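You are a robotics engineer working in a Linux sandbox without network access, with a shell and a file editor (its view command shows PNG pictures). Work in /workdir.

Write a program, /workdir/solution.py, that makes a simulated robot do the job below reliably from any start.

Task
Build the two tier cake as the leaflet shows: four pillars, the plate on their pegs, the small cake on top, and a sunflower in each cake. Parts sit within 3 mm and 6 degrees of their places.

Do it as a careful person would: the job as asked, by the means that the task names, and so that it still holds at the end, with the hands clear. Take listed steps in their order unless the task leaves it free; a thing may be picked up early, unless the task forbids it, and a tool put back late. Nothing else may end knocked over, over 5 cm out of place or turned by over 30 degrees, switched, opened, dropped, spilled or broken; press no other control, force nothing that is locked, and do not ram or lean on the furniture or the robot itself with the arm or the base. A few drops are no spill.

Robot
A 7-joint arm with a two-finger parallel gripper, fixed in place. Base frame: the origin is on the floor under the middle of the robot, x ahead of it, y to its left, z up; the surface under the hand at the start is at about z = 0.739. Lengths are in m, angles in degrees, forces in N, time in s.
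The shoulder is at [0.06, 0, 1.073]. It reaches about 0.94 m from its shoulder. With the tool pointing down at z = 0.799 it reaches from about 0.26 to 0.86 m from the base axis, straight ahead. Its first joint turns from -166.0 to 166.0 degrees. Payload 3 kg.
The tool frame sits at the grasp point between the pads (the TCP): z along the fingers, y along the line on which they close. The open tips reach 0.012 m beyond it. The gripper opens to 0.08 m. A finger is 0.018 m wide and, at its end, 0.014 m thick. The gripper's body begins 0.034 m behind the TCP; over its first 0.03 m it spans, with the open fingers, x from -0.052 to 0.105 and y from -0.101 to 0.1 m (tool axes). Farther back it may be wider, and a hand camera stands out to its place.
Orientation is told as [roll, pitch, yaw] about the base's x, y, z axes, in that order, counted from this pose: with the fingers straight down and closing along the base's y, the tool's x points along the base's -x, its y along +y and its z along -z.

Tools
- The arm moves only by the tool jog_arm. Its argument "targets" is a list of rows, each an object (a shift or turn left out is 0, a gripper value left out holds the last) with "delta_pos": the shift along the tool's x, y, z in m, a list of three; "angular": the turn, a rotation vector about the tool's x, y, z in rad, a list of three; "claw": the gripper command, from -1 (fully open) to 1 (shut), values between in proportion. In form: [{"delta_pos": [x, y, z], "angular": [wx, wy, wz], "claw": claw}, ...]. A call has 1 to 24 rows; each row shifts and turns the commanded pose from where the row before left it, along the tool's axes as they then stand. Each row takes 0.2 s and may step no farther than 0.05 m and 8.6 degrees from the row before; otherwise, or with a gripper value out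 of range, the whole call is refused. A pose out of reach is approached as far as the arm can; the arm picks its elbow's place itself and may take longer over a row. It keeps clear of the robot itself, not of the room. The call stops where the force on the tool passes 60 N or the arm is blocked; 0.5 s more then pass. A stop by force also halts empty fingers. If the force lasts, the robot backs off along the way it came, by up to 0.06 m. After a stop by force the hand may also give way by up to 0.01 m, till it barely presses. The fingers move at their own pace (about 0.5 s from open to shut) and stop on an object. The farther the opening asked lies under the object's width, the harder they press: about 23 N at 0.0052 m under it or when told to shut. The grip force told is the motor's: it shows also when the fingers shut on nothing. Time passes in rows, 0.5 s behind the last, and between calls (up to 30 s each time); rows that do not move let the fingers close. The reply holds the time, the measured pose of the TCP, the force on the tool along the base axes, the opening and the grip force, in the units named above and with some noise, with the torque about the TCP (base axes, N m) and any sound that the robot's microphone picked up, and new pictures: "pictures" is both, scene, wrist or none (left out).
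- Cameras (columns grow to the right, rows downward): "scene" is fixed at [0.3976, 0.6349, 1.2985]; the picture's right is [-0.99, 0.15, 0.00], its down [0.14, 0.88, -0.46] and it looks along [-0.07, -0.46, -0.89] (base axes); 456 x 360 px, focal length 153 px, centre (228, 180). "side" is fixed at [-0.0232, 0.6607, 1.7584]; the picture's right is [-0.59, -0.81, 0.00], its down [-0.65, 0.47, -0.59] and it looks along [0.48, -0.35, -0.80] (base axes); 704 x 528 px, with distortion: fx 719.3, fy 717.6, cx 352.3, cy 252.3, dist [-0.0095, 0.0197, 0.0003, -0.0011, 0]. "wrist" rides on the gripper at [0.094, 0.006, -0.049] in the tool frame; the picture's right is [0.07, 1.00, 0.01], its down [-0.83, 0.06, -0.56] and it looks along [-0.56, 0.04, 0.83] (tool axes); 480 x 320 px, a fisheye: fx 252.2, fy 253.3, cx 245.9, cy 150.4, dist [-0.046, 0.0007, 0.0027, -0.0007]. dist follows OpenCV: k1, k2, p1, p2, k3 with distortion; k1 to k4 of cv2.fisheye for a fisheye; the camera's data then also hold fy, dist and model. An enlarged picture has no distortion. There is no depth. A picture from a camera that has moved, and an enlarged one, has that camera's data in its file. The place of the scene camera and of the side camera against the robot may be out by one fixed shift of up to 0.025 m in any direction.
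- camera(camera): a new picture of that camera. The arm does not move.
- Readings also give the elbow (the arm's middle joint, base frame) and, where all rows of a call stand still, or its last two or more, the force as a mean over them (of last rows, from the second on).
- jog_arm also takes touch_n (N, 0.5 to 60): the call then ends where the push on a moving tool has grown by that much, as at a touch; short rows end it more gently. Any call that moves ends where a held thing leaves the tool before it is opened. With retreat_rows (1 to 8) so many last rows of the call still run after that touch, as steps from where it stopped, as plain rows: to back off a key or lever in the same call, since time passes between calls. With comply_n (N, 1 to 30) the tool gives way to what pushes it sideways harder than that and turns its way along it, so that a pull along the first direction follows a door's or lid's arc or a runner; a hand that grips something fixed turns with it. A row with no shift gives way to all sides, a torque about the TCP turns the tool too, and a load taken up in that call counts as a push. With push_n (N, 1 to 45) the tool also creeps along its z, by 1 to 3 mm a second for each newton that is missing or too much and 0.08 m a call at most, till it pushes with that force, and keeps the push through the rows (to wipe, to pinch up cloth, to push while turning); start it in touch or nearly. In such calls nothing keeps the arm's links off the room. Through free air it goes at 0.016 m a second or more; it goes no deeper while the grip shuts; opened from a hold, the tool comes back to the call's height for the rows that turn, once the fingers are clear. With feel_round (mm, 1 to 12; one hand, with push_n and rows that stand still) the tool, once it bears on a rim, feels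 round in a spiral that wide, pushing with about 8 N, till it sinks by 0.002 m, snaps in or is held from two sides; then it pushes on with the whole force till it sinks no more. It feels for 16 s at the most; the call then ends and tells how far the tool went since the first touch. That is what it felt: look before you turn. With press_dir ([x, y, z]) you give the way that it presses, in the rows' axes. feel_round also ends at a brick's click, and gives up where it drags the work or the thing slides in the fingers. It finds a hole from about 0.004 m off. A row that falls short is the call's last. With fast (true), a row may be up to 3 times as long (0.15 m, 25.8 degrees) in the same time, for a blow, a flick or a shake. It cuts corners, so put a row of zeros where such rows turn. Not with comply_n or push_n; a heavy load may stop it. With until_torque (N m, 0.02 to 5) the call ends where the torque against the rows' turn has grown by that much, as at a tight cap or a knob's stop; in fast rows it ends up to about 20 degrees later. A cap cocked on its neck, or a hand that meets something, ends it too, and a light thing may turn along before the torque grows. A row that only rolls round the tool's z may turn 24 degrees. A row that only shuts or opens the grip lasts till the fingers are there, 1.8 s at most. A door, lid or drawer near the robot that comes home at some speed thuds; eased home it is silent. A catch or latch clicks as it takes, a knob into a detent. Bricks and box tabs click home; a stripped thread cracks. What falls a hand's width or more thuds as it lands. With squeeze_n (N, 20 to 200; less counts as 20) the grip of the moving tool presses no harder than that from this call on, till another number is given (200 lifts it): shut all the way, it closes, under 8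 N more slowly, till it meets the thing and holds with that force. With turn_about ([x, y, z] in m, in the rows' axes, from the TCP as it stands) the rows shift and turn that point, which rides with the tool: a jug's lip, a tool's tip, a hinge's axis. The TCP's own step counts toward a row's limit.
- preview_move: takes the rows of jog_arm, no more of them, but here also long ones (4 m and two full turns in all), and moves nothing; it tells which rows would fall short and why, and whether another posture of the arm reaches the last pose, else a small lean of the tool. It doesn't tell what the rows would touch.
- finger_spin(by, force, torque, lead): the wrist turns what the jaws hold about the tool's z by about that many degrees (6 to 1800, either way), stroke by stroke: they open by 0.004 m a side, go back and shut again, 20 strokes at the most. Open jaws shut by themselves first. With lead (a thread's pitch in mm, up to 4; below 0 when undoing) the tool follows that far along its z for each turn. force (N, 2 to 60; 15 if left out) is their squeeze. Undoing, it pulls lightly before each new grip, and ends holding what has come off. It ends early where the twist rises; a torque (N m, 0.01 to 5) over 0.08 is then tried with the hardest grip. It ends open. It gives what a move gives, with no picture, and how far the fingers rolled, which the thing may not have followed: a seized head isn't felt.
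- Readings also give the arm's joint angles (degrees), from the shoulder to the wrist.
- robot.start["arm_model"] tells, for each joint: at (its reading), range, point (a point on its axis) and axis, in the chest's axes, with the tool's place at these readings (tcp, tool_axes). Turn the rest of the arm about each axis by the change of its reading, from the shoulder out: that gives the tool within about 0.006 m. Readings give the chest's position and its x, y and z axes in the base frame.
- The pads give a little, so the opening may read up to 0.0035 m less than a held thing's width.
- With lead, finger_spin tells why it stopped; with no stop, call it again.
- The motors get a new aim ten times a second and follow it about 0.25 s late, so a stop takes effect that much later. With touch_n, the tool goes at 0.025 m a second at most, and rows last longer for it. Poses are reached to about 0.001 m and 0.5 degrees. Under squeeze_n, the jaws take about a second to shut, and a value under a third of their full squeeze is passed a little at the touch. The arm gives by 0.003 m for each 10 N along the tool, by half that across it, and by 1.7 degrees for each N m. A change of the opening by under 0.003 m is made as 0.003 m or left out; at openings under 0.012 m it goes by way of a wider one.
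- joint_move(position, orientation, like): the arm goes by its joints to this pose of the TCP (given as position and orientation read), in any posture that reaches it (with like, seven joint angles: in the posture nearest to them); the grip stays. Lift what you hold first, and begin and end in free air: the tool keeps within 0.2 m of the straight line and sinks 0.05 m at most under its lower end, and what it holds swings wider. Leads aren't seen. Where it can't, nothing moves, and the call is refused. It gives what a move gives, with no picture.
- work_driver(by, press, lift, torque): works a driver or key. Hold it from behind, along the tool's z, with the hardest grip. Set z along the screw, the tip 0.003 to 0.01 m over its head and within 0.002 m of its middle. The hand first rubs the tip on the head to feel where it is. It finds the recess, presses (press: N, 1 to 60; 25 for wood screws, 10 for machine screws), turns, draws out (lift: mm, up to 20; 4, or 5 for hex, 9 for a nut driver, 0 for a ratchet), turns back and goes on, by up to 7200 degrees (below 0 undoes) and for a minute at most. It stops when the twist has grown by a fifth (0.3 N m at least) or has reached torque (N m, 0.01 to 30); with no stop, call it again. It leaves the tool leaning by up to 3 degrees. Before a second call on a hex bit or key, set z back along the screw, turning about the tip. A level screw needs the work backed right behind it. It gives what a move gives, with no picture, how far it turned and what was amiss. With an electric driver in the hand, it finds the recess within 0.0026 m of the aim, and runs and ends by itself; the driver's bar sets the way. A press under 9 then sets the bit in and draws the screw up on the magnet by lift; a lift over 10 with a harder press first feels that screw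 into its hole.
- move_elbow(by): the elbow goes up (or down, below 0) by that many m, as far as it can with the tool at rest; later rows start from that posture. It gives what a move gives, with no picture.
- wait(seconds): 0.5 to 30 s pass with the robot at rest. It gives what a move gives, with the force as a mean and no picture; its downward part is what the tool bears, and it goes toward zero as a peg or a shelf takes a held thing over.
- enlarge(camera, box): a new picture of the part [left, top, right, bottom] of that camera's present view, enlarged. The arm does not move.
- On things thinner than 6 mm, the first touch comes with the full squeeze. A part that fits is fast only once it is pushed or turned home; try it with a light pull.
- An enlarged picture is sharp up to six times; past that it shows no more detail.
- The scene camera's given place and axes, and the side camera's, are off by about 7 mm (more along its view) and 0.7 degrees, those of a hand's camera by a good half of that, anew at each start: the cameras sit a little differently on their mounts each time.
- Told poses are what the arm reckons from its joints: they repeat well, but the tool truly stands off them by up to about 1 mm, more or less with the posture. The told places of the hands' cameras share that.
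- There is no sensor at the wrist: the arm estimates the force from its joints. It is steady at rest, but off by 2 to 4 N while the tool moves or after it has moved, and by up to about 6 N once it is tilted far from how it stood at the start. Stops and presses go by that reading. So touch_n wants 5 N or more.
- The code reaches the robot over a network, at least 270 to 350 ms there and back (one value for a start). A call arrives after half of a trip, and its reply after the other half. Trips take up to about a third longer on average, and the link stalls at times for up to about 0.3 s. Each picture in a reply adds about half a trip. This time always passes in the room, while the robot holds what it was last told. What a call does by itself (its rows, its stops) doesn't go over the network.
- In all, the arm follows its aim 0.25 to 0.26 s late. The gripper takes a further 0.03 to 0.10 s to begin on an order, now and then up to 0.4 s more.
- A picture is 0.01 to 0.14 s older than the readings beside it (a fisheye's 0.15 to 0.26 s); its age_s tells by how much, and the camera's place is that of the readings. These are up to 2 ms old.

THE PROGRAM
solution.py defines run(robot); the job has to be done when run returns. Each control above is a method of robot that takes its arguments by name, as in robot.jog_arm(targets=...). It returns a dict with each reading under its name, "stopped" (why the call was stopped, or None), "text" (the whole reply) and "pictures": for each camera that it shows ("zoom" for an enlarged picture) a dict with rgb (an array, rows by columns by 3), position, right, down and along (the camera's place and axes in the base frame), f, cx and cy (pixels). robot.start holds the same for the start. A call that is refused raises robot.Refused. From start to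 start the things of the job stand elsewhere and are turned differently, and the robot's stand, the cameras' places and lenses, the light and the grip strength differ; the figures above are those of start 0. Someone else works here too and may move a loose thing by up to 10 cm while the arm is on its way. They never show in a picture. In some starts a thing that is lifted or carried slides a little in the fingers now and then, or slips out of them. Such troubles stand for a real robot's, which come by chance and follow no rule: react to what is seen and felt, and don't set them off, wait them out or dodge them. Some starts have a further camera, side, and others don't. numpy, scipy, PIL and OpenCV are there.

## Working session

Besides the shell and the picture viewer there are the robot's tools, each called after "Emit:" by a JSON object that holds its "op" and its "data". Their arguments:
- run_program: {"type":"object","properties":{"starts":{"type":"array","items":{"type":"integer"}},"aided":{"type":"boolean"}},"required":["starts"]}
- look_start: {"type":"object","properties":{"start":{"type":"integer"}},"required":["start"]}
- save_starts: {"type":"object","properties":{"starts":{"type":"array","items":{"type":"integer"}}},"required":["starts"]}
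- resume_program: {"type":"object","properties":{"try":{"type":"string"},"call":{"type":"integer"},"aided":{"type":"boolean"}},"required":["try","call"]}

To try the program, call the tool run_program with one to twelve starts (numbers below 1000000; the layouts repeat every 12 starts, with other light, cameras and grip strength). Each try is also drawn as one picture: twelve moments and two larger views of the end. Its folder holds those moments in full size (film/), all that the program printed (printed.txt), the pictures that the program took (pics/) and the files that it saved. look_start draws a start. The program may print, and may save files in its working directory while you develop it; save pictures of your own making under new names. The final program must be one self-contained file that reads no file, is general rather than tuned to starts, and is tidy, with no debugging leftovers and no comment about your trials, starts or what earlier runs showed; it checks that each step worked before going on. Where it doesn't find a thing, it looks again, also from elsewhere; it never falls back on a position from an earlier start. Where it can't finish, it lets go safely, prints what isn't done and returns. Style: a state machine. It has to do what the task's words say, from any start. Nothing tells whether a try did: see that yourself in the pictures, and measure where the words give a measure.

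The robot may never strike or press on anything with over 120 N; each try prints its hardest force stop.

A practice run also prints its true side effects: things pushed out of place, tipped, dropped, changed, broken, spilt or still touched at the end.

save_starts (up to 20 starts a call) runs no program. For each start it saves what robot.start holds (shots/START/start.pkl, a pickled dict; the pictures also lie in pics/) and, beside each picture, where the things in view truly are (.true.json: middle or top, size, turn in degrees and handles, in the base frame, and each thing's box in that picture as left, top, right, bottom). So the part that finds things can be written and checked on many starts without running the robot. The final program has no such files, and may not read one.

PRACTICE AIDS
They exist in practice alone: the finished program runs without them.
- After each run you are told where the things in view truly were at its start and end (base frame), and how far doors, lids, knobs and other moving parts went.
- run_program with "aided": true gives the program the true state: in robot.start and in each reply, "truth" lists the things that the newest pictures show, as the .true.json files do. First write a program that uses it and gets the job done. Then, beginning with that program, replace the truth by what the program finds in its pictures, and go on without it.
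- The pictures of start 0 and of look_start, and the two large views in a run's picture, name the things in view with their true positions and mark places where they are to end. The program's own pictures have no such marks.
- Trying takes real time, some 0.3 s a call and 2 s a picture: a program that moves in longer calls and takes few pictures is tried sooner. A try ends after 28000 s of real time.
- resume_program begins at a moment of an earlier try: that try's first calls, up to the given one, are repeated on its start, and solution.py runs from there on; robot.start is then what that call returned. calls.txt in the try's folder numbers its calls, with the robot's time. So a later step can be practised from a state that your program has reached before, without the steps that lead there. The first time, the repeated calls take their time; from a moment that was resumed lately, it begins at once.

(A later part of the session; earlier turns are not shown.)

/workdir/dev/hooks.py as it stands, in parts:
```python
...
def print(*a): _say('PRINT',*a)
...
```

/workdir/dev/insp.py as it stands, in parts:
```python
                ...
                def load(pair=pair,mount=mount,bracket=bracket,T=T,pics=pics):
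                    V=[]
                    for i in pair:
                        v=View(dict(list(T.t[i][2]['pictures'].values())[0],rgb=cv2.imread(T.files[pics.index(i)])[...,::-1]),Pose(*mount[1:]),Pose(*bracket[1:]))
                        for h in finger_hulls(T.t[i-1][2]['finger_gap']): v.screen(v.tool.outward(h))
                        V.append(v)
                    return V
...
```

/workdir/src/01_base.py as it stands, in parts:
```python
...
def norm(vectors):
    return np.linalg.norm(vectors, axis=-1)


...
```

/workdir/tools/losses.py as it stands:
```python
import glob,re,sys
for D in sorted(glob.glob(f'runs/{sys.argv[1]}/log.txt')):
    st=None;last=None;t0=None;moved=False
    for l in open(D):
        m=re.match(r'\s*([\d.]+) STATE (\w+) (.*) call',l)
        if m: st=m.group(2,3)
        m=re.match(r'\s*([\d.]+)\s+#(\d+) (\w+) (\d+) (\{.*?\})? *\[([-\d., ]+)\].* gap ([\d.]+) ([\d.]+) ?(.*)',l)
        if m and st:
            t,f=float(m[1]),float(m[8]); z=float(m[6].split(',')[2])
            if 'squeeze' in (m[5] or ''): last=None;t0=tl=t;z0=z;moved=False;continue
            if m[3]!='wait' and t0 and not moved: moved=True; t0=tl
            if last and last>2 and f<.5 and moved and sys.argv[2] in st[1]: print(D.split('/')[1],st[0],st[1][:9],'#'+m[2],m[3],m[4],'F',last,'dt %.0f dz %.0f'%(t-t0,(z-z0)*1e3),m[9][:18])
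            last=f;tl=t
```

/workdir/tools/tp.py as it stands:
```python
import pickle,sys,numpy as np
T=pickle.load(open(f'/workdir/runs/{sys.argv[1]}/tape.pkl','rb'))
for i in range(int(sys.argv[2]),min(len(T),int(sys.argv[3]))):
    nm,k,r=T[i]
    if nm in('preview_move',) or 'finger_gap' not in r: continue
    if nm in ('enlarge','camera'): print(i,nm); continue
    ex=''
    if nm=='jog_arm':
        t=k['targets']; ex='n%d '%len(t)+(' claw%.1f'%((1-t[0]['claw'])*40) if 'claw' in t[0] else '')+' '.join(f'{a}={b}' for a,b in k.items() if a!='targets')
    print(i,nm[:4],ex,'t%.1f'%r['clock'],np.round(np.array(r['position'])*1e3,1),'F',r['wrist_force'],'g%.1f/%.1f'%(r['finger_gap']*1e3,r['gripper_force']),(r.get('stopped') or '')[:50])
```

```bash
cd /workdir && python tools/tp.py 057_start113 529 546; echo; python tools/tp.py 057_start121 451 466; echo; python tools/tp.py 056_start109 374 388
```

```text
530 jog_ n4  t920.5 [542.6 189.3 968.9] F [-1.8, 2.0, -2.9] g41.7/7.6 
531 wait  t921.9 [542.5 189.  968.7] F [-2.5, 1.6, -2.1] g41.7/7.9 
533 jog_ n6 touch_n=9 t925.0 [542.7 188.7 958.7] F [-2.2, 1.4, -0.2] g41.0/45.3 stopped in row 6: the held thing left the tool; th
534 jog_ n1 touch_n=9 t926.1 [542.7 188.6 958.2] F [-2.9, 0.2, -0.9] g41.3/0.1 
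535 jog_ n4  t927.8 [542.8 190.  958. ] F [-3.0, 0.4, 0.0] g41.3/0.0 
536 jog_ n4  t929.4 [542.8 188.6 958.2] F [-1.2, 0.9, -1.2] g41.3/0.1 
537 jog_ n2 touch_n=7 t930.7 [542.9 188.8 957.3] F [-1.8, 1.2, 0.2] g41.3/0.0 
538 wait  t932.0 [542.9 188.8 957.2] F [-1.6, 1.0, 0.1] g41.3/0.2 
540 wait  t935.3 [542.9 188.8 957.2] F [-1.9, 1.2, 0.1] g41.3/0.1 
541 wait  t936.6 [542.9 188.8 957.2] F [-1.8, 0.9, 0.1] g41.3/0.1 
542 wait  t939.0 [542.9 188.8 957.2] F [-1.7, 1.2, 0.1] g41.3/0.1 
543 wait  t940.4 [542.9 188.8 957.2] F [-1.7, 1.0, 0.3] g41.3/0.0 
544 wait  t941.7 [542.9 188.8 957.2] F [-1.7, 0.9, 0.2] g41.3/0.0 
545 wait  t943.1 [542.9 188.8 957.2] F [-1.7, 1.0, 0.2] g41.3/0.0 

452 jog_ n5  t797.7 [222.  500.6 984.1] F [-1.8, 2.4, -4.2] g41.0/6.7 
453 wait  t799.1 [222.2 500.6 984.3] F [-1.6, 2.5, -4.0] g41.0/7.4 
455 jog_ n5 touch_n=9 t802.3 [221.4 501.6 984.6] F [-1.2, 1.8, -2.2] g40.0/0.0 stopped in row 1: the held thing left the tool; th
456 wait  t803.7 [221.7 501.5 984.5] F [-2.1, 1.4, -2.3] g40.2/0.0 
457 wait  t805.1 [221.6 501.5 984.5] F [-2.0, 1.4, -2.1] g40.2/0.2 
458 wait  t806.5 [221.7 501.5 984.5] F [-2.0, 1.5, -2.2] g40.2/0.1 
460 wait  t809.7 [221.6 501.5 984.5] F [-1.9, 1.4, -2.1] g40.2/0.2 
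461 wait  t811.0 [221.6 501.5 984.5] F [-2.1, 1.3, -2.3] g40.2/0.0 
462 wait  t813.4 [221.6 501.5 984.5] F [-1.9, 1.6, -2.4] g40.2/0.2 
463 wait  t814.8 [221.6 501.5 984.5] F [-2.2, 1.5, -2.4] g40.2/0.1 
464 wait  t816.2 [221.6 501.5 984.5] F [-1.8, 1.3, -2.1] g40.2/0.1 
465 wait  t817.5 [221.6 501.5 984.5] F [-1.8, 1.3, -2.3] g40.2/0.1 

375 jog_ n4  t637.9 [228.7 506.6 972.8] F [-0.1, -0.1, -4.9] g43.9/5.9 
376 wait  t639.2 [228.5 506.7 972.9] F [-0.3, -0.2, -5.1] g43.9/6.4 
378 jog_ n6 touch_n=9 t642.1 [228.1 506.9 963.9] F [-0.2, 0.0, -1.4] g43.9/6.0 
379 jog_ n4  t643.1 [228.3 506.7 962.6] F [0.3, -0.3, -1.2] g41.3/3.8 stopped in row 2: the held thing left the tool; th
380 jog_ n3  t645.0 [228.5 506.7 962.6] F [0.1, -0.7, -1.6] g44.2/0.1 
381 jog_ n2 touch_n=7 t646.2 [228.5 506.7 961.1] F [0.2, -0.4, -1.2] g44.2/0.1 
382 wait  t647.5 [228.5 506.7 961.1] F [0.1, -0.4, -1.2] g44.2/0.1 
384 wait  t652.0 [228.6 506.7 961.1] F [0.2, -0.4, -1.1] g44.2/0.1 
385 wait  t653.3 [228.5 506.7 961.1] F [0.2, -0.5, -1.0] g44.2/0.1 
386 wait  t654.6 [228.5 506.7 961.1] F [0.3, -0.5, -1.3] g44.2/0.0 
387 wait  t655.9 [228.6 506.7 961.1] F [0.1, -0.3, -1.4] g44.2/0.0 
```

```bash
cd /workdir && cat src/02_shapes.py | sed -n 1,144p; ls runs/057_start119 runs/057_start119/film; tail -5 runs/057_start119/log.txt | cut -c1-300
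```

```text
# --------------------------------------------------------------------------------------- shapes
# Sizes are those of the nominal kit, in mm; the scale of the kit at hand is measured.

TINTS = {
    "white": lambda r, g, b: 2 * np.minimum(r, b) - np.maximum(r, b),
    "dark": lambda r, g, b: -(r + g) / 2,
    "green": lambda r, g, b: 1.5 * g - r,
    "leaf": lambda r, g, b: g - np.maximum(r, b),
    "yellow": lambda r, g, b: 1.5 * g - b,
    "warm": lambda r, g, b: r - b,
    "red": lambda r, g, b: r - 1.5 * g,
}


@dataclass(frozen=True, eq=False)
class Turned:
    """A solid of revolution that has more of a tint than what lies behind it."""
    profile: tuple               # (radius, height) from the foot up; a single pair is a disc
    tint: str
    shown: tuple = (-999, 999)   # the heights between which its outline counts
    rough: float = 0.0           # how far the true outline strays from the smooth one
    at: Pose = Pose()            # its pose within the thing, in nominal metres
    contrary: float = 0.0        # how much an edge counts with more of the tint outside it

    def corners(self):
        first, last = self.profile[0][1], self.profile[-1][1]
        return np.array([(0, first), *self.profile, (0, last + 1e-3)]).T * MM

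    def hull(self):
        return self.at.outward(np.vstack([(r + self.rough) * circle(24) + z * UP
                                          for r, z in self.profile]) * MM)

    def outline(self, eye):
        """Points of the silhouette seen from the eye, and their outward normals."""
        eye = self.at.inward(eye)
        r, z = self.corners()
        lengths = np.hypot(np.diff(r), np.diff(z))
        out, up = np.diff(z) / lengths, -np.diff(r) / lengths
        pieces = []
        for k in range(1, len(r) - 1):
            ring = circle(int(24 + r[k] / (0.4 * MM)))
            points = r[k] * ring + z[k] * UP
            below, above = out[k - 1] * ring + up[k - 1] * UP, out[k] * ring + up[k] * UP
            rim = ((eye - points) * below).sum(1) * ((eye - points) * above).sum(1) < 0
            across = ring if len(self.profile) == 1 else below + above
            pieces.append((points[rim], np.cross(UP, ring)[rim], across[rim]))
        for k in np.flatnonzero(out > 0.01):
            graze = (r[k] - up[k] * (eye[2] - z[k]) / out[k]) / (norm(eye[:2]) + 1e-9)
            for side in (-1, 1) if abs(graze) < 1 else ():
                way = yaw(np.arctan2(eye[1], eye[0]) + side * np.arccos(graze)) @ X
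                a, b = r[k] * way + z[k] * UP, r[k + 1] * way + z[k + 1] * UP
                points = np.linspace(a, b, 3 + int(lengths[k] / (1.5 * MM)))[1:-1]
                pieces.append(np.broadcast_arrays(points, b - a, out[k] * way + up[k] * UP))
        points, along, across = (np.vstack(column) for column in zip(*pieces))
        normals = unit(np.cross(points - eye, along))
        normals *= np.sign((normals * across).sum(1))[:, None]
        depths = np.linspace(-1, 1, 60)[:, None, None] * np.hypot(r.max(), np.ptp(z))
        rays = points + 0.5 * MM * normals + depths * unit(points - eye)
        covered = (norm(rays[..., :2]) < np.interp(rays[..., 2], z, r, 0, 0)).any(0)
        keep = ~covered & (points[:, 2] > self.shown[0] * MM) & (points[:, 2] < self.shown[1] * MM)
        return self.at.outward(points[keep]), normals[keep] @ self.at.R.T


@dataclass(frozen=True, eq=False)
class Petals(Turned):
    """A ring of eleven pointed petals; the profile runs from a petal's shoulders to its tip."""
    half_width: float = 0.0

    def outline(self, eye):
        (base, low), (tip, high) = self.profile
        ends = np.array([[(base, side * self.half_width, low), (tip, 0, high)] @ yaw(k * 2 * np.pi / 11)
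                         for k in range(11) for side in (-1, 1)]) * MM
        shoulders, tips = self.at.outward(np.repeat(ends, 6, axis=0)).swapaxes(0, 1)
        points = shoulders + np.tile(np.linspace(0, 0.85, 6), len(ends))[:, None] * (tips - shoulders)
        normals = unit(np.cross(points - eye, tips - shoulders))
        normals *= np.sign((normals * (tips - tips.mean(0))).sum(1))[:, None]
        facing = abs(unit(eye - points) @ self.at.axis) > 0.25
        return points[facing], normals[facing]


@dataclass(frozen=True, eq=False)
class Ribs(Turned):
    """Strands of icing that run up along the profile, one at each of the angles."""
    radii: tuple = ()
    angles: tuple = ()

    def outline(self, eye):
        eye, ways = self.at.inward(eye), np.array([[yaw(angle) @ X] for angle in self.angles])
        r, z, radii = ndimage.zoom(np.c_[self.profile, self.radii].T * MM, (1, 4), order=1)[..., None]
        middles = r * ways + z * UP
        along, rays = unit(np.gradient(middles, axis=1)), unit(eye - middles)
        facing = (np.cross(np.cross(UP, ways), along) * rays).sum(2) > 0.4
        normals = np.multiply.outer((-1, 1), unit(np.cross(along, rays)))
        return (self.at.outward(np.vstack((middles + radii * normals)[:, facing])),
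                np.vstack(normals[:, facing]) @ self.at.R.T)


def placed(shape, pose):
    return tuple(replace(solid, at=pose @ solid.at) for solid in shape)


PEG_CIRCLE = 63 * MM * circle(4)


def four(shape):
    return sum((placed(shape, Pose(point)) for point in PEG_CIRCLE), ())


TUBE = (Turned(((11.6, -14), (11.6, -0.3)), "green", shown=(-13, 1)),)
SOCKET = (Turned(((10.1, -3), (10.1, 0)), "white", shown=(-0.5, 1)), Turned(((5, -2),), "dark"))
LARGE_CAKE = TUBE + four(SOCKET)
HEART = (Turned(((17.1, 36.7), (17.1, 46.4), (15.6, 49.3), (12, 50.2), (2, 51.3)), "dark"),)
ROUND_FLOWER = HEART + (Turned(((40.7, 41),), "yellow", rough=3.5),)
FLOWER_SHAPE = HEART + (
    Petals(((40.25, 41.05), (45.15, 42.05)), "yellow", half_width=5),
    Petals(((38.85, 41), (41.75, 41.45)), "yellow", half_width=3.6, at=Pose(R=yaw(np.pi))))
FLOWER_BACK = (Turned(((27.2, 33.3),), "green"),)
FACE_DOWN = Pose(51.3 * MM * UP, rotation(np.pi * X))
STEM = Turned(((4, 2), (4, 33), (17, 37), (42, 41), (17, 42)), "leaf", shown=(3, 32))
WHOLE_PILLAR = (Turned(((3, 0), (4.9, 3), (4.9, 32.3), (10.1, 32.3), (10.1, 35.6), (7.7, 40.5),
                        (7.7, 84), (10.1, 87.5), (10.1, 91.3), (3.7, 91.3), (3.7, 96), (2.8, 97.6)),
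                       "white", contrary=0.6),)
PILLAR_SHAPE = (replace(WHOLE_PILLAR[0], shown=(33, 99)),)
PILLAR_TOP = Turned(((10.1, 91.3),), "white", contrary=1.0)
PLATE_RIM = (Turned(((78.4, 0.5), (78.4, 6)), "white"),)
PLATE_SHAPE = PLATE_RIM + four((Turned(((4.25, 6),), "dark"),)) + (Turned(((3.9, 35),), "dark"),)
SMALL_CAKE_SHAPE = (Turned(((72.7, 0), (72.7, 2.7), (61, 2.7), (63, 25), (55, 45), (36, 56)), "warm",
                           shown=(-1, 2.8)),
                    Turned(((57.3, 2.8), (58.8, 12), (57.5, 22), (54.7, 32), (48.5, 40)), "red",
                           shown=(0, 14), rough=1))
ICING = Ribs(((57.9, 27.5), (55.8, 39.2), (50.3, 47.6), (43.4, 52.2), (35.2, 54.4), (27.5, 53.9)), "white",
             rough=0.5, radii=(5.1, 5, 4.6, 3.9, 3.2, 2.7))
LARGE_CAKE_BODY = Turned(((138, -95), (122, -76), (118, -56), (112, -37), (100, -18), (75, 0)), "warm")
LARGE_CAKE_HEIGHT = 95.3 * MM
LEAFLET = np.vstack([lattice((0.42 * z - 6, -245, z), (185, 245, z)) for z in range(0, 261, 10)]) * MM


def finger_hulls(gap):
    """The tip and the shank of either finger, in the tool frame."""
    tip = lattice((-10, -1, -10), (10, 16, 13))
    shank = np.vstack([lattice((-10, 7, -9), (10, 17, -9)), lattice((-13, 14, -36), (13, 40, -36))])
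    return [(part * MM + gap / 2 * Y) * (1, side, 1) for side in (-1, 1) for part in (tip, shank)]


runs/057_start119:
calls.txt
film
film.png
log.txt
pics
printed.txt
snap.pkl
solution.py
tape.pkl

runs/057_start119/film:
00_0s.png
01_37s.png
02_74s.png
03_126s.png
04_191s.png
05_264s.png
06_364s.png
07_506s.png
08_658s.png
09_828s.png
10_983s.png
11_1119s.png
1115.5   fit232 locate_cake q 0.96 p [524.09 382.54 840.58] tilt [-0.  0.] hd 4.9 78.4:0.96/320 moved [-0.34 -0.42  0.  ]
1115.5 PRINT done: sunflower in the small cake
1115.5 STATE finish None call 629
1118.9  #630 jog_ 9  [0.36, 0.2, 1.1625] [0.1, 0.2, 34.1] F [1.0, 1.5, -2.8] gap 0.0474 0.1   j40,-5
1118.9 PRINT the cake is built
```

View /workdir/runs/057_start119/film.png

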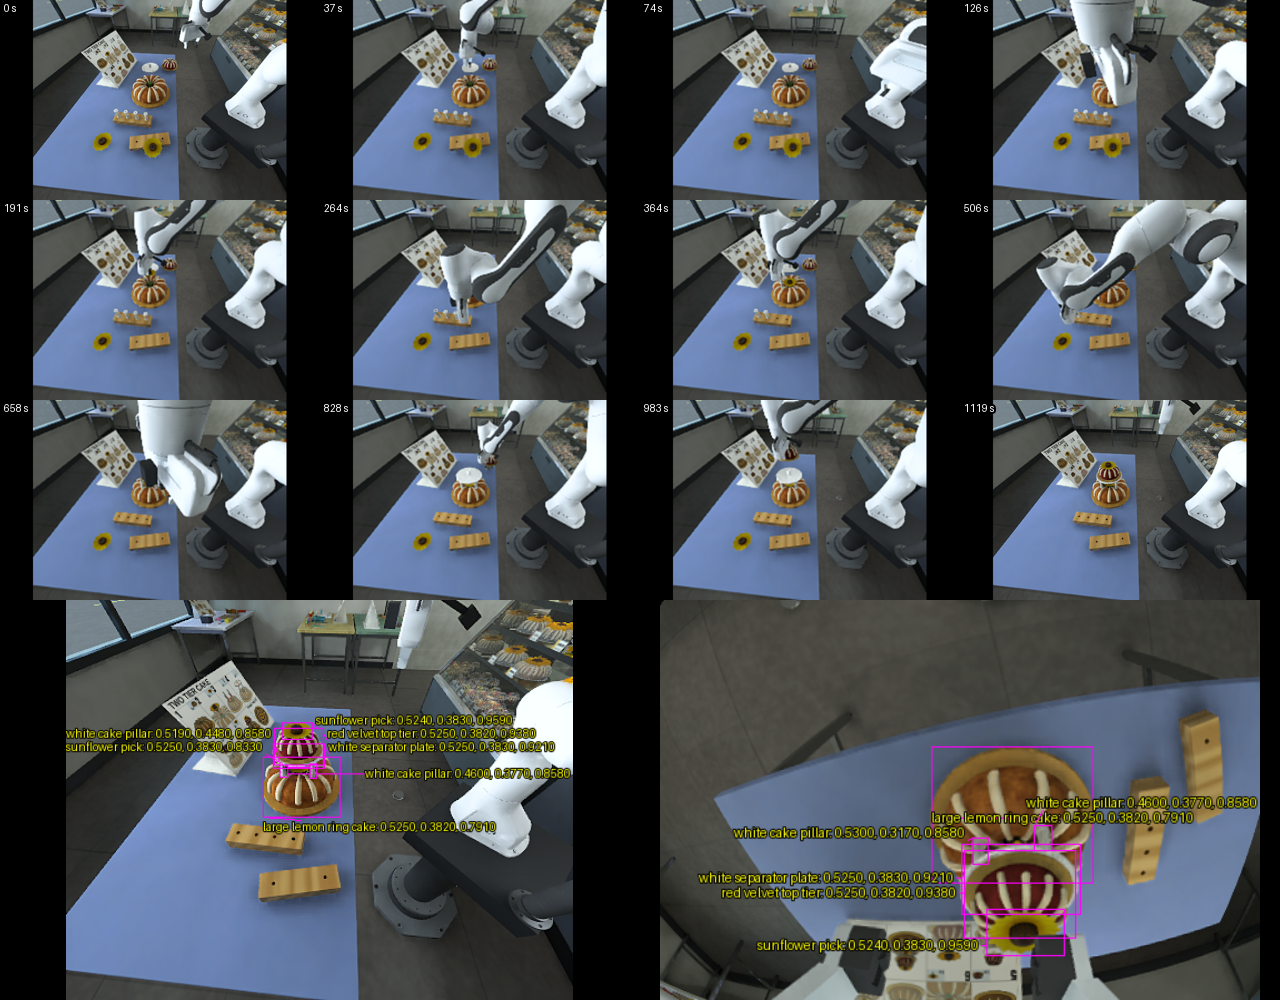

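```bash
cd /workdir && python - <<'E'
import pickle,numpy as np
T=pickle.load(open('runs/057_start119/tape.pkl','rb'))
last={}
for i,(nm,k,r) in enumerate(T):
    for t in r.get('truth') or []:
        n=t['name']; c=np.array(t.get('centre') or t.get('top'))
        if 'pillar' in n or 'flower' in n: continue
        if n not in last or np.linalg.norm(c-last[n])>0.01:
            print(i,r.get('clock'),n,c,t['size'],np.round(r.get('position',[0]),3)); last[n]=c
E
cat dev/hooks.py | head -80
```

```text
0 0.0 large lemon ring cake [0.525 0.382 0.791] [0.287, 0.287, 0.099] [0.478 0.085 1.034]
0 0.0 white separator plate [0.808 0.196 0.761] [0.162, 0.162, 0.039] [0.478 0.085 1.034]
0 0.0 red velvet top tier [0.682 0.059 0.799] [0.151, 0.151, 0.058] [0.478 0.085 1.034]
18 29.2 leaflet [0.934 0.46  0.876] [0.425, 0.195, 0.268] [0.536 0.372 0.963]
68 None round riser [0.702 0.048 0.755] [0.093, 0.093, 0.028] [0]
338 602.6 white separator plate [0.808 0.196 0.811] [0.162, 0.162, 0.039] [0.808 0.196 0.822]
342 607.5 white separator plate [0.769 0.216 0.761] [0.162, 0.162, 0.039] [0.75  0.231 0.897]
420 745.1 white separator plate [0.769 0.215 0.81 ] [0.162, 0.162, 0.039] [0.769 0.216 0.823]
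424 753.6 white separator plate [0.574 0.425 0.989] [0.162, 0.162, 0.039] [0.574 0.426 1.008]
425 756.1 white separator plate [0.474 0.483 0.986] [0.162, 0.162, 0.039] [0.474 0.483 1.008]
428 760.9 white separator plate [0.525 0.382 0.987] [0.162, 0.162, 0.039] [0.525 0.383 1.009]
431 765.3 white separator plate [0.525 0.383 0.939] [0.162, 0.162, 0.039] [0.525 0.383 0.961]
437 775.7 white separator plate [0.525 0.383 0.921] [0.162, 0.162, 0.039] [0.525 0.383 0.943]
466 825.3 red velvet top tier [0.684 0.06  0.85 ] [0.151, 0.151, 0.058] [0.674 0.096 0.85 ]
470 830.9 red velvet top tier [0.703 0.072 0.792] [0.151, 0.151, 0.058] [0.674 0.098 1.048]
471 832.3 red velvet top tier [0.708 0.054 0.771] [0.151, 0.151, 0.058] [0.674 0.098 1.048]
550 974.5 red velvet top tier [0.706 0.056 0.821] [0.151, 0.151, 0.058] [0.674 0.073 0.821]
554 983.0 red velvet top tier [0.613 0.329 1.008] [0.151, 0.151, 0.058] [0.59  0.357 1.01 ]
555 984.9 red velvet top tier [0.575 0.383 1.009] [0.151, 0.151, 0.058] [0.554 0.412 1.01 ]
558 989.0 red velvet top tier [0.526 0.384 1.008] [0.151, 0.151, 0.058] [0.505 0.414 1.009]
561 992.8 red velvet top tier [0.525 0.382 0.981] [0.151, 0.151, 0.058] [0.506 0.413 0.982]
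564 996.9 red velvet top tier [0.525 0.383 0.971] [0.151, 0.151, 0.058] [0.506 0.414 0.972]
570 1005.6 red velvet top tier [0.526 0.38  0.938] [0.151, 0.151, 0.058] [0.506 0.413 0.97 ]


# ======================= DEV HOOKS =======================
import pickle as _pk, time as _time, traceback as _tb
np.set_printoptions(precision=2,suppress=True,linewidth=250)
_LOG=[]; _CLK=[0.]; _TRUTH={}
def _say(*a): _LOG.append('%6.1f '%_CLK[0]+' '.join(str(x) for x in a))
_print=print
def print(*a): _say('PRINT',*a)
class _Rec:
    def __init__(s,r): s.r=r; s.start=r.start; s.Refused=r.Refused; s.tape=[('start',None,s.strip(r.start))]; s.truth(r.start)
    def strip(s,r): return dict(r,pictures={k:{a:b for a,b in p.items() if a!='rgb'} for k,p in r.get('pictures',{}).items()})
    def truth(s,r):
        for t in r.get('truth') or []:
            L=_TRUTH.setdefault(t['name'],[]); c=np.array(t['centre'])
            if not any(norm(c-x)<.0016 for x in L):
                L.append(c)
                if _CLK[0]>0: _say('    true',t['name'],t['centre'],'yaw',t['yaw'],'tilt',t['tilt'],t['foot_top_z'])
    def __getattr__(s,n):
        def call(**k):
            r=getattr(s.r,n)(**k); s.tape.append((n,k,s.strip(r))); _CLK[0]=r.get('clock',_CLK[0])
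            if 'position' in r:
                extra=[l for l in r['text'].split('\n') if l.split(':')[0] not in('clock','position','orientation','wrist_force','moment','finger_gap','gripper_force','joint angles','elbow','chest position','chest axes','mean force','stops so far',"joints allow a turn about the tool's z of")]
                _say(' #%d'%(len(s.tape)-1),n[:4],len(k.get('targets',[])),{a:b for a,b in k.items() if a not in('targets','position','orientation','like')} or '',r['position'],r['orientation'],'F',r['wrist_force'],'gap',r['finger_gap'],r['gripper_force'],(r['stopped'] or '')[:60],[e for e in extra if not e.startswith('stopped')] or '','j%d,%d'%(r['joint angles'][0],r['joint angles'][2]))
            elif n=='preview_move' and 'short' in r['text']: _say('  preview',r['text'][:200])
            s.truth(r); return r
        return call
def _report(F):
    d={}
    for t in F.traces: d.setdefault(t.solid.profile[0][0],[]).append(t)
    return f"q {F.quality:.2f} p {F.pose.p*1e3} tilt {swing(UP,F.pose.axis)[:2]/DEG} hd {F.pose.heading/DEG:.1f} "+' '.join(f"{k}:{agreement(v):.2f}/{sum(len(t.sure) for t in v)}" for k,v in d.items())
_fit=fit; _NF=[0]; _ONFIT=[]; _GF=[]
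def fit(shape,scale,guesses,views,*a,**k):
    import sys
    F=_fit(shape,scale,guesses,views,*a,**k); _NF[0]+=1; who=sys._getframe(1).f_code.co_name.replace('fit_held','check_grip')
    if who=='fit_part': who=sys._getframe(3).f_code.co_name
    who=who.replace('fit_loose','inspect')
    if not views[0].squash: _say('  fit%d'%_NF[0],who,_report(F),'moved',(F.pose.p-guesses[0].p)*1e3)
    if who=='check_grip': _GF.append((F.error,_NF[0],views[0].squash,F.quality))
    for f in _ONFIT: f(_NF[0],who,F,(shape,scale,guesses,views)+a,k)
    return F
_fp=fit_part
def fit_part(*a):
    n=_NF[0]; F=_fp(*a)
    if _NF[0]>n+1: _say('  dented',_report(F))
    return F
def _wrap(name):
    f=getattr(Job,name)
    def g(s,*a,**k):
        if name!='check_grip':
            _say('STATE',name,s.step and s.step.name,'call',len(s.robot.tape)-1)
            if name in('find','carry','insert','release','pick','verify','recover'):
                d={k:v for k,v in s.__dict__.items() if k not in('robot','arm','eye','chart','spots','built','unhook','shape','kind')}; d['_over']=s.kind is OVERTURNED; d['_ang']=s.shape and getattr(s.shape[-1],'angles',())
                _SNAP[len(s.robot.tape)-1]=(name,_flat(d),_flat({k.name:v for k,v in s.spots.items()}),_flat({STEPS.index(k):v for k,v in s.built.items()}),_flat(s.eye.mount),_flat(s.eye.bracket),s.chart and (s.chart.fixtures,s.chart.clearings))
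        r=f(s,*a,**k)
        if name=='calibrate': _say('  CAL',s.cake.p*1e3,s.cake.heading/DEG,'S %.4f'%s.scale,'table %.4f'%s.table,s.eye.mount.p*1e3,rotation_vector(s.eye.mount.R)/DEG)
        if name=='sweep':
            for kk,sp in s.spots.items(): _say('  SPOTS',kk.name,[(p.p*1e3).round().astype(int).tolist() for p in sp])
        if name=='check_grip' and s.held: _say('  held',s.held.p*1e3,'axis',s.held.axis[:2]/DEG,'tcp in part',s.held.inverse().p*1e3/s.scale,'err %.2f fit%d sq %.3f q %.2f'%min(_GF),'%d/%d'%(_GF.index(min(_GF)),len(_GF))); _GF.clear()
        return r
    g.__name__=name; setattr(Job,name,g)
_SNAP={}
def _flat(x): return ('P',x.p,x.R) if isinstance(x,Pose) else {k:_flat(v) for k,v in x.items()} if isinstance(x,dict) else [_flat(v) for v in x] if isinstance(x,list) else x
def _full(x): return Pose(x[1],x[2]) if isinstance(x,tuple) and len(x)==3 and isinstance(x[0],str) else {k:_full(v) for k,v in x.items()} if isinstance(x,dict) else [_full(v) for v in x] if isinstance(x,list) else x
for _n,_f in list(vars(Job).items()):
    if _n=='check_grip' or (callable(_f) and (_f.__doc__ or '').split(':')[0].isupper()): _wrap(_n)
def _resume(rec,blob):
    name,d,spots,built,mount,bracket,fix=_pk.loads(__import__('zlib').decompress(blob))
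    rec.start=rec.wait(seconds=.5)
    j=Job(rec); j.__dict__.update(_full(d)); j.spots={k:_full(spots[k.name]) for k in(FLOWER,PILLAR,PLATE,SMALL_CAKE)}
    j.built={STEPS[k]:_full(v) for k,v in built.items()}; j.eye.mount=_full(mount); j.eye.bracket=_full(bracket)
    j.chart=Chart([],j.table,j.scale); j.chart.fixtures,j.chart.clearings=fix if isinstance(fix,tuple) else (fix,[]); j.kind=OVERTURNED if getattr(j,'_over',0) else j.step.kind; j.unhook=getattr(j,name)
    j.shape=j.kind.shape+(replace(ICING,angles=j._ang),) if getattr(j,'_ang',0) else j.kind.shape if j.kind is SMALL_CAKE else j.kind.close_shape(0,0,0)
    return j
_START=Job
def run(robot):
    rec=_Rec(robot)
    try: _START(rec).run()
    except StopIteration: pass
    except Exception: _say('CRASH',_tb.format_exc())
```

```bash
cd /workdir && cat tools/creep.py | head -30; python tools/creep.py '05[67]_*' 2>&1 | cut -c1-260
```

```text
import glob,sys,re
for D in sorted(glob.glob('/workdir/runs/'+sys.argv[1]+'_*')):
    o='';st='';g=''
    for l in open(D+'/log.txt'):
        if 'STATE' in l:
            st=' '.join(l.split()[3:-2])
            if 'STATE pick' in l and re.search(sys.argv[2],st): o+=' |'; z0=None
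        m=re.search(r'gap (\S+) (\S+)',l)
        if m: g=m.group(2)
        m=re.search(r'tcp in part \[(.*?)\]',l)
        if m and re.search(sys.argv[2],st):
            z=float(m.group(1).split()[2])
            if z0 is None: z0=z; o+=' %.1f(%sN)'%(z,g)
            else: o+=' %+.1f'%(z-z0)
        if 'PRINT' in l and 'done' not in l and re.search(sys.argv[2],st): o+=' X'
    print(D[-7:],o[:330])
```

```bash
cd /workdir && python tools/creep.py '0[45][067]' '^small' 2>&1 | cut -c1-160; python tools/losses.py '05[067]*' '' | cut -c1-200
```

```text
start69 
start73  | 31.0(4.4N) +0.1 -0.0 -0.1
start74  | 27.9(4.1N) +5.4 +5.5 +8.7
start76 
start78  | 30.1(6.6N) +0.4 +0.1 -0.1
start80  | 31.3(5.2N) +0.4 +0.6 +1.0
start81  | 33.5(8.5N) +2.0 +2.2 +2.5
start83  | X | 28.1(8.2N) -0.5 -0.6 +0.4
start84  | 30.4(7.7N) +0.9 +0.8 +1.2
start85  | 28.8(7.5N) +5.4 +5.4 +5.7
start86  | 26.4(8.0N) +1.4 +1.8 +2.0
start87  | 27.8(9.0N) -0.1 -0.0 +0.2
start60 
start82 
start88  | 27.7(5.6N) +0.3 +0.2 +0.2
start89  | X | 21.1(6.4N) -0.9 -0.6 +1.6 X X | 39.7(11.5N) X | 31.6(22.9N) +0.9 +4.0 +3.6 X X | X X | X X | 30.8(17.8N) +1.0 -2.4 -1.8 X X | X
start90  | 31.7(8.2N) +0.8 +0.5 +0.4
start91  | 25.7(6.2N) -0.1 -0.2 -0.1
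start92  | 28.6(11.8N) -0.1 +0.8 +0.6
start93  | 30.1(8.1N) +0.3 +0.1 +0.8
start94  | 30.4(9.4N) -0.8 -1.3 -1.5
start95  | 28.3(7.6N) +8.0 +8.5 +8.6
start96  | 26.1(6.3N) +0.6 +0.4 +0.8
start97 
start98  | 28.2(8.0N) +0.1 +0.2 +0.3
start99  | 28.1(15.0N) +0.6 +0.8 +1.9
tart100  | 29.4(6.2N) +0.4 +0.3 +0.3
tart101  | 26.0(10.0N) +0.6 +0.6 +2.3
tart102  | 30.0(7.6N) +0.6 +0.4 +0.0
tart103  | 24.2(7.4N) -0.4 -0.4 +2.7
tart104  | 27.7(5.6N) -0.3 -0.5 X X X X X X X X X X X X X X X
tart105  | 29.8(8.3N) -0.2 -0.2 -0.5
tart106  | 29.8(10.8N) +0.3 +0.3 +0.4
tart107  | 27.4(9.1N) X X X X X X X X X
tart108  | 27.2(6.0N) +0.2 -0.0 -0.1
tart109  | 27.7(6.2N) +0.4 -0.1 X X X X X X X X X
tart110  | 30.3(8.2N) -0.4 -0.5 -1.4
tart111  | 29.3(9.2N) +0.1 +0.1 +1.7
tart112  | 29.5(3.2N) +0.0 +0.0 +0.0
tart113  | 27.8(8.5N) +0.6 +0.4 X
tart114  | X | 29.4(11.8N) +0.3 +0.3 +0.2
tart115  | 23.7(7.8N) -0.4 -0.5 +2.6
tart116  | 31.2(12.7N) -2.1 -1.2 -1.1
tart117  | X | 29.9(9.1N) +5.8 +8.4 +9.0
tart118  | 30.1(6.7N) +6.6 +6.8 +6.9
tart119  | 31.1(4.6N) X | 25.0(4.7N) +3.1 +3.3 +4.1
tart120  | 26.6(7.9N) +0.9 +0.9 +1.0
tart121  | 30.5(9.3N) +8.5 +9.4 X | X X | X X | 38.4(12.1N) X X +0.8 X X -0.4 X X
tart122  | 28.9(13.0N) +0.2 +0.0 -0.0
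tart123  | 27.8(7.3N) -0.5 -0.2 +4.7
050_start89 pick small cak #529 jog_ 8 F 25.1 dt 4 dz 51   j-38,9
050_start89 carry small cak #805 jog_ 24 F 33.2 dt 14 dz 292  ['heard: thud'] j
050_start92 carry sunflower #420 jog_ 24 F 3.8 dt 8 dz 255 stopped in row 13:
050_start98 carry sunflower #425 jog_ 24 F 4.2 dt 11 dz 263   j72,-1
056_start104 insert small cak #376 jog_ 4 F 4.8 dt 26 dz 159 stopped in row 4: 
056_start107 carry small cak #393 jog_ 24 F 9.1 dt 11 dz 215 stopped in row 24:
056_start108 pick sunflower #99 jog_ 9 F 4.3 dt 3 dz 51 stopped in row 9: 
056_start109 insert small cak #380 jog_ 3 F 3.8 dt 29 dz 160   j68,6
056_start111 pick plate on  #329 jog_ 9 F 18.2 dt 2 dz 28 stopped in row 6: 
057_start113 insert sunflower #110 jog_ 5 F 4.8 dt 23 dz 97   j24,-6
057_start113 pick plate on  #387 jog_ 9 F 19.0 dt 2 dz 32 stopped in row 6: 
057_start113 insert small cak #534 jog_ 1 F 45.3 dt 28 dz 162   j17,6
057_start114 pick small cak #439 jog_ 9 F 8.5 dt 3 dz 50 stopped in row 9: 
057_start117 pick small cak #355 jog_ 9 F 7.4 dt 2 dz 51 stopped in row 9: 
057_start119 carry plate on  #342 jog_ 18 F 20.9 dt 8 dz 126 stopped in row 6: 
057_start119 carry small cak #470 jog_ 24 F 4.6 dt 8 dz 248 stopped in row 11:
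057_start121 insert small cak #455 jog_ 5 F 7.4 dt 30 dz 183 stopped in row 1: 
057_start121 pick small cak #538 jog_ 9 F 32.3 dt 3 dz 49   j66,7
057_start121 carry small cak #626 wait 0 F 22.9 dt 4 dz 50   j68,-7
057_start123 insert small cak #383 jog_ 1 F 25.8 dt 29 dz 165   j18,7
```

```bash
cd /workdir && tools/lg 057_start121 '775.5 STATE' '961.3 STATE' | grep -v 'fit.*check_grip' | cut -c1-200 | awk '!/arm [0-9]+ \[/ || /t9|t7|sque|LEFT/' | head -70; ls runs/057_start121/pics | tail -150 | tr '\n' ' ' | cut -c1-600
```

```text
 775.5 STATE carry small cake on the plate call 440 |0.0415 9.3
 776.9 held [ -5.35 -21.88 35.12] axis [ 6.33 -12.42] tcp in part [-8.55 28.38 30.48] err 0.47 fit123 sq 0.177 q 0.57 4/12
 785.0 #444 24 [0.3209 0.4508 1.0082] [-12.7 5.3 53.1] F [1.1 0.8 -1.3] gap 0.0412 8.4
 785.0 true red velvet top tier [0.347 0.428 1.007] yaw 167.0 tilt 4 [0.973 1.04]
 786.9 #445 5 [0.2821 0.5004 1.0085] [-12.7 6.1 57.5] F [0.3 1.9 -1.8] gap 0.0412 8.5
 786.9 true red velvet top tier [0.31 0.48 1.007] yaw 171.0 tilt 5 [0.972 1.042]
 788.4 #446 join 0 [0.2821 0.5003 1.0082] [-12.7 6.1 57.4] F [0.1 2.6 -1.6] gap 0.0411 7.7 |0.0411 7.4
 789.8 fit131 locate_cake q 0.94 p [257.7 487.17 839.33] tilt [0. 0.] hd 104.8 78.4:0.90/127 4.25:0.95/102 3.9:0.00/0 moved [-0.1 0.41 0. ]
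 792.4 #449 6 [0.2324 0.5009 1.0081] [-12.7 6.5 57.5] F [2.4 0.9 -3.4] gap 0.041 6.6
 792.4 true red velvet top tier [0.26 0.48 1.007] yaw 171.0 tilt 5 [0.972 1.041] |0.041 7.3
 793.8 held [ 7.11 -24.39 47.36] axis [-10.73 -17.29] tcp in part [-14.97 35.45 38.98] err 0.43 fit140 sq 0.162 q 0.56 8/12
 793.8 STATE insert small cake on the plate call 451
 797.7 #452 5 [0.222 0.5006 0.9841] [-17.8 -10.7 67.6] F [-1.8 2.4 -4.2] gap 0.041 6.7
 797.7 true red velvet top tier [0.253 0.486 0.985] yaw -180.0 tilt 14 [0.934 1.036] |0.041 7.4
 799.1 held [ 11.27 -21.9 49.86] axis [-15.54 -21.3 ] tcp in part [-16.32 36.75 39.93] err 0.45 fit149 sq 0.207 q 0.59 5/12
 802.3 #455 5 t9 [0.2214 0.5016 0.9846] [-18.0 -11.2 68.0] F [-1.2 1.8 -2.2] gap 0.04 0.0 LEFT r1
 802.3 true red velvet top tier [0.257 0.492 0.959] yaw -166.0 tilt 13 [0.91 1.008] |0.0402 0.0
 803.7 true red velvet top tier [0.256 0.492 0.955] yaw -166.0 tilt 17 [0.901 1.009] |0.0402 0.2 |0.0402 0.1 |0.0402 0.2 |0.0402 0.0 |0.0402 0.2 |0.0402 0.1
 814.8 PRINT insert: the small cake is not in the hand as it was
 814.8 STATE recover small cake on the plate call 463 |0.0402 0.1 |0.0402 0.1
 819.2 #466 3 {'squeeze_n': 20} [0.2216 0.5015 0.9845] [-18.0 -11.2 67.9] F [-1.8 1.5 -2.2] gap 0.0582 0.1
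 819.2 true white cake pillar [0.274 0.426 0.855] yaw 30.0 tilt 0 [0.807 0.903]
 819.2 true red velvet top tier [0.261 0.484 0.932] yaw -172.0 tilt 0 [0.903 0.96] |0.0582 0.0
 823.4 #468 9 [0.1993 0.504 1.051] [-18.0 -11.2 67.9] F [-0.2 0.7 -2.2] gap 0.0582 0.1
 823.4 STATE sweep small cake on the plate call 468
 827.2 #469 13 [-0.0479 0.3318 1.1258] [0.0 -0.1 108.1] F [0.4 0.2 -0.4] gap 0.0582 0.0 |0.0582 0.2
 831.3 #472 6 [0.0625 0.3496 1.1252] [0.0 0.0 89.7] F [-0.2 0.7 -2.5] gap 0.0582 0.1 |0.0582 0.0
 835.3 #475 6 [0.1716 0.3317 1.1261] [0.0 0.2 71.5] F [-0.3 0.3 -1.0] gap 0.0582 0.0 |0.0582 0.0
 839.4 #478 6 [0.2707 0.2793 1.1255] [-0.1 -0.2 52.8] F [-0.1 0.4 -0.2] gap 0.0582 0.0 |0.0582 0.0
 843.5 #481 6 [0.3477 0.1984 1.1254] [0.3 0.4 34.5] F [-0.5 1.5 -1.7] gap 0.0582 0.1 |0.0582 0.0
 847.5 #484 6 [0.3956 0.0982 1.1259] [0.1 -0.3 16.2] F [0.7 0.6 -1.5] gap 0.0582 0.1
 849.1 #485 join 0 [0.3956 0.0982 1.1256] [0.1 -0.3 16.3] F [-1.2 1.1 -0.7] gap 0.0582 0.0 |0.0582 0.1
 853.2 #488 6 [0.4095 -0.0121 1.1256] [-0.1 0.3 -2.0] F [-0.4 0.5 0.2] gap 0.0582 0.0 |0.0582 0.1
 857.6 #491 8 [0.6101 -0.0196 1.1275] [0.1 -0.3 -2.0] F [0.7 0.2 -0.5] gap 0.0582 0.1
 859.3 #492 join 0 [0.61 -0.0196 1.1278] [0.1 -0.3 -2.0] F [0.7 0.1 -0.6] gap 0.0582 0.0 |0.0582 0.0
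 863.8 #495 7 [0.588 0.1548 1.125] [-0.1 0.0 16.5] F [2.0 -1.0 -0.5] gap 0.0582 0.2 |0.0582 0.1
 868.0 #498 7 [0.5129 0.3132 1.1257] [0.0 0.2 34.7] F [1.2 0.4 -0.7] gap 0.0582 0.1 |0.0582 0.2
 872.2 #501 7 [0.391 0.4404 1.1261] [-0.3 -0.1 52.9] F [-0.5 1.8 -1.4] gap 0.0582 0.1 |0.0582 0.1
 876.5 #504 7 [0.2357 0.5213 1.1255] [0.3 -0.2 71.2] F [1.2 0.1 1.3] gap 0.0582 0.0 |0.0582 0.1
 880.7 #507 7 [0.0629 0.5492 1.1258] [-0.2 0.1 89.7] F [0.8 0.3 -0.3] gap 0.0582 0.1
 882.5 #508 join 0 [0.0632 0.5492 1.1257] [-0.2 0.1 89.7] F [0.9 1.1 -0.3] gap 0.0582 0.0 |0.0582 0.1
 886.7 #511 7 [-0.1105 0.5231 1.1257] [0.1 0.0 108.0] F [0.3 0.7 -1.4] gap 0.0582 0.2 |0.0582 0.1
 892.8 #514 12 [0.267 0.5053 1.0562] [-0.2 0.2 67.6] F [-0.5 0.5 1.0] gap 0.0582 0.1 |0.0582 0.2
 894.2 fit180 find_large_cake q 0.77 p [257.66 486.18 839.32] tilt [0. 0.] hd -0.0 78.4:0.77/220 moved [ 5.66 18.18 0. ]
 894.2 fit181 locate_cake q 0.58 p [257.67 486.18 839.32] tilt [0. 0.] hd 126.6 78.4:0.77/220 4.25:0.21/136 3.9:0.71/33 moved [0.01 0. 0. ]
 894.2 SPOTS sunflower [[216 849 747]]
 894.2 SPOTS pillar [[381 165 753] [435 186 695] [387 201 695]]
 894.2 SPOTS plate []
 894.2 SPOTS small cake [[254 485 942] [336 540 776] [222 579 776]]
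 894.2 STATE find small cake on the plate call 516
 909.7 #517 8 [0.3311 0.3519 1.1515] [0.3 -0.1 52.6] F [0.7 1.2 -1.2] gap 0.0582 0.0 |0.0582 0.1
 914.4 #520 9 [0.1111 0.4419 1.1509] [-0.1 -0.2 83.1] F [1.7 1.2 -0.2] gap 0.0582 0.0 |0.0582 0.1
 915.8 fit182 inspect q 0.31 p [252.96 472.89 925.35] tilt [-6.26 0.46] hd 0.8 72.7:0.12/259 57.3:0.58/189 moved [ -4.07 -13.35 -16.89]
 915.8 fit183 inspect q 0.31 p [253.97 474.45 922.17] tilt [-6.31 -0.82] hd 5.8 72.7:0.12/261 57.3:0.58/187 moved [ 1.01 1.56 -3.18]
 915.8 dented q 0.60 p [253.67 475.33 921.9 ] tilt [-4.43 1.29] hd 5.9 72.7:0.61/262 57.3:0.56/188
 915.8 fit202 inspect q 0.50 p [253.91 487.28 919.63] tilt [20.65 5.92] hd -0.9 72.7:0.43/305 57.3:0.60/172 moved [ -3.12 -6.58 -23.62]
 915.8 fit203 inspect q 0.49 p [252.96 486.34 922.56] tilt [20.36 6.91] hd 23.5 72.7:0.42/301 57.3:0.61/173 moved [-0.95 -0.94 2.93]
 915.8 dented q 0.65 p [257.45 486.49 909.35] tilt [7.95 3.04] hd 23.7 72.7:0.56/277 57.3:0.75/190
 915.8 STATE pick small cake on the plate call 522
 921.2 #524 3 {'squeeze_n': 20} [0.1113 0.4418 1.1509] [-0.1 -0.2 83.1] F [1.6 1.3 -0.2] gap 0.0582 0.1 |0.0582 0.0
 925.1 #526 8 [0.2136 0.4958 1.0106] [-9.4 -6.0 68.7] F [0.0 2.2 -1.9] gap 0.0582 0.1 |0.0582 0.2
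 926.5 fit222 pick q 0.38 p [255.86 488.04 909.35] tilt [8.15 3.21] hd 23.8 72.7:0.31/112 57.3:0.46/80 moved [-1.6 1.55 0. ]
 926.5 dented q 0.72 p [258.78 485.85 909.3 ] tilt [7.52 2.6 ] hd 23.4 72.7:0.64/112 57.3:0.78/80
 933.4 #529 24 t9 [0.226 0.4965 0.9431] [-9.7 -6.5 67.8] F [-1.6 1.1 0.5] gap 0.0581 0.1
 933.4 true white separator plate [0.259 0.485 0.916] yaw -31.0 tilt 0 [0.898 0.934]
 935.1 #530 4 [0.2264 0.4952 0.9413] [-9.7 -6.5 67.8] F [-2.2 1.9 1.0] gap 0.0581 0.1
 935.1 true white cake pillar [0.319 0.501 0.855] yaw 100.0 tilt 2 [0.806 0.903]
 935.1 true white separator plate [0.26 0.484 0.915] yaw -30.0 tilt 0 [0.897 0.934]
 935.1 true red velvet top tier [0.263 0.481 0.931] yaw -172.0 tilt 0 [0.903 0.959]
461_wrist.json 461_wrist.png 467_zoom.json 467_zoom.png 471_zoom.json 471_zoom.png 474_zoom.json 474_zoom.png 477_zoom.json 477_zoom.png 483_zoom.json 483_zoom.png 493_zoom.json 493_zoom.png 500_zoom.json 500_zoom.png 503_zoom.json 503_zoom.png 506_zoom.json 506_zoom.png 511_zoom.json 511_zoom.png 524_wrist.json 524_wrist.png 527_wrist.json 527_wrist.png 530_wrist.json 530_wrist.png 533_wrist.json 533_wrist.png 536_wrist.json 536_wrist.png 540_wrist.json 540_wrist.png 543_wrist.json 543_wrist.png 547_wrist.json 547_wrist.png 551_wrist.json 551_wrist.png 554_wrist.json 554_wrist.png 557_wrist.j
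```

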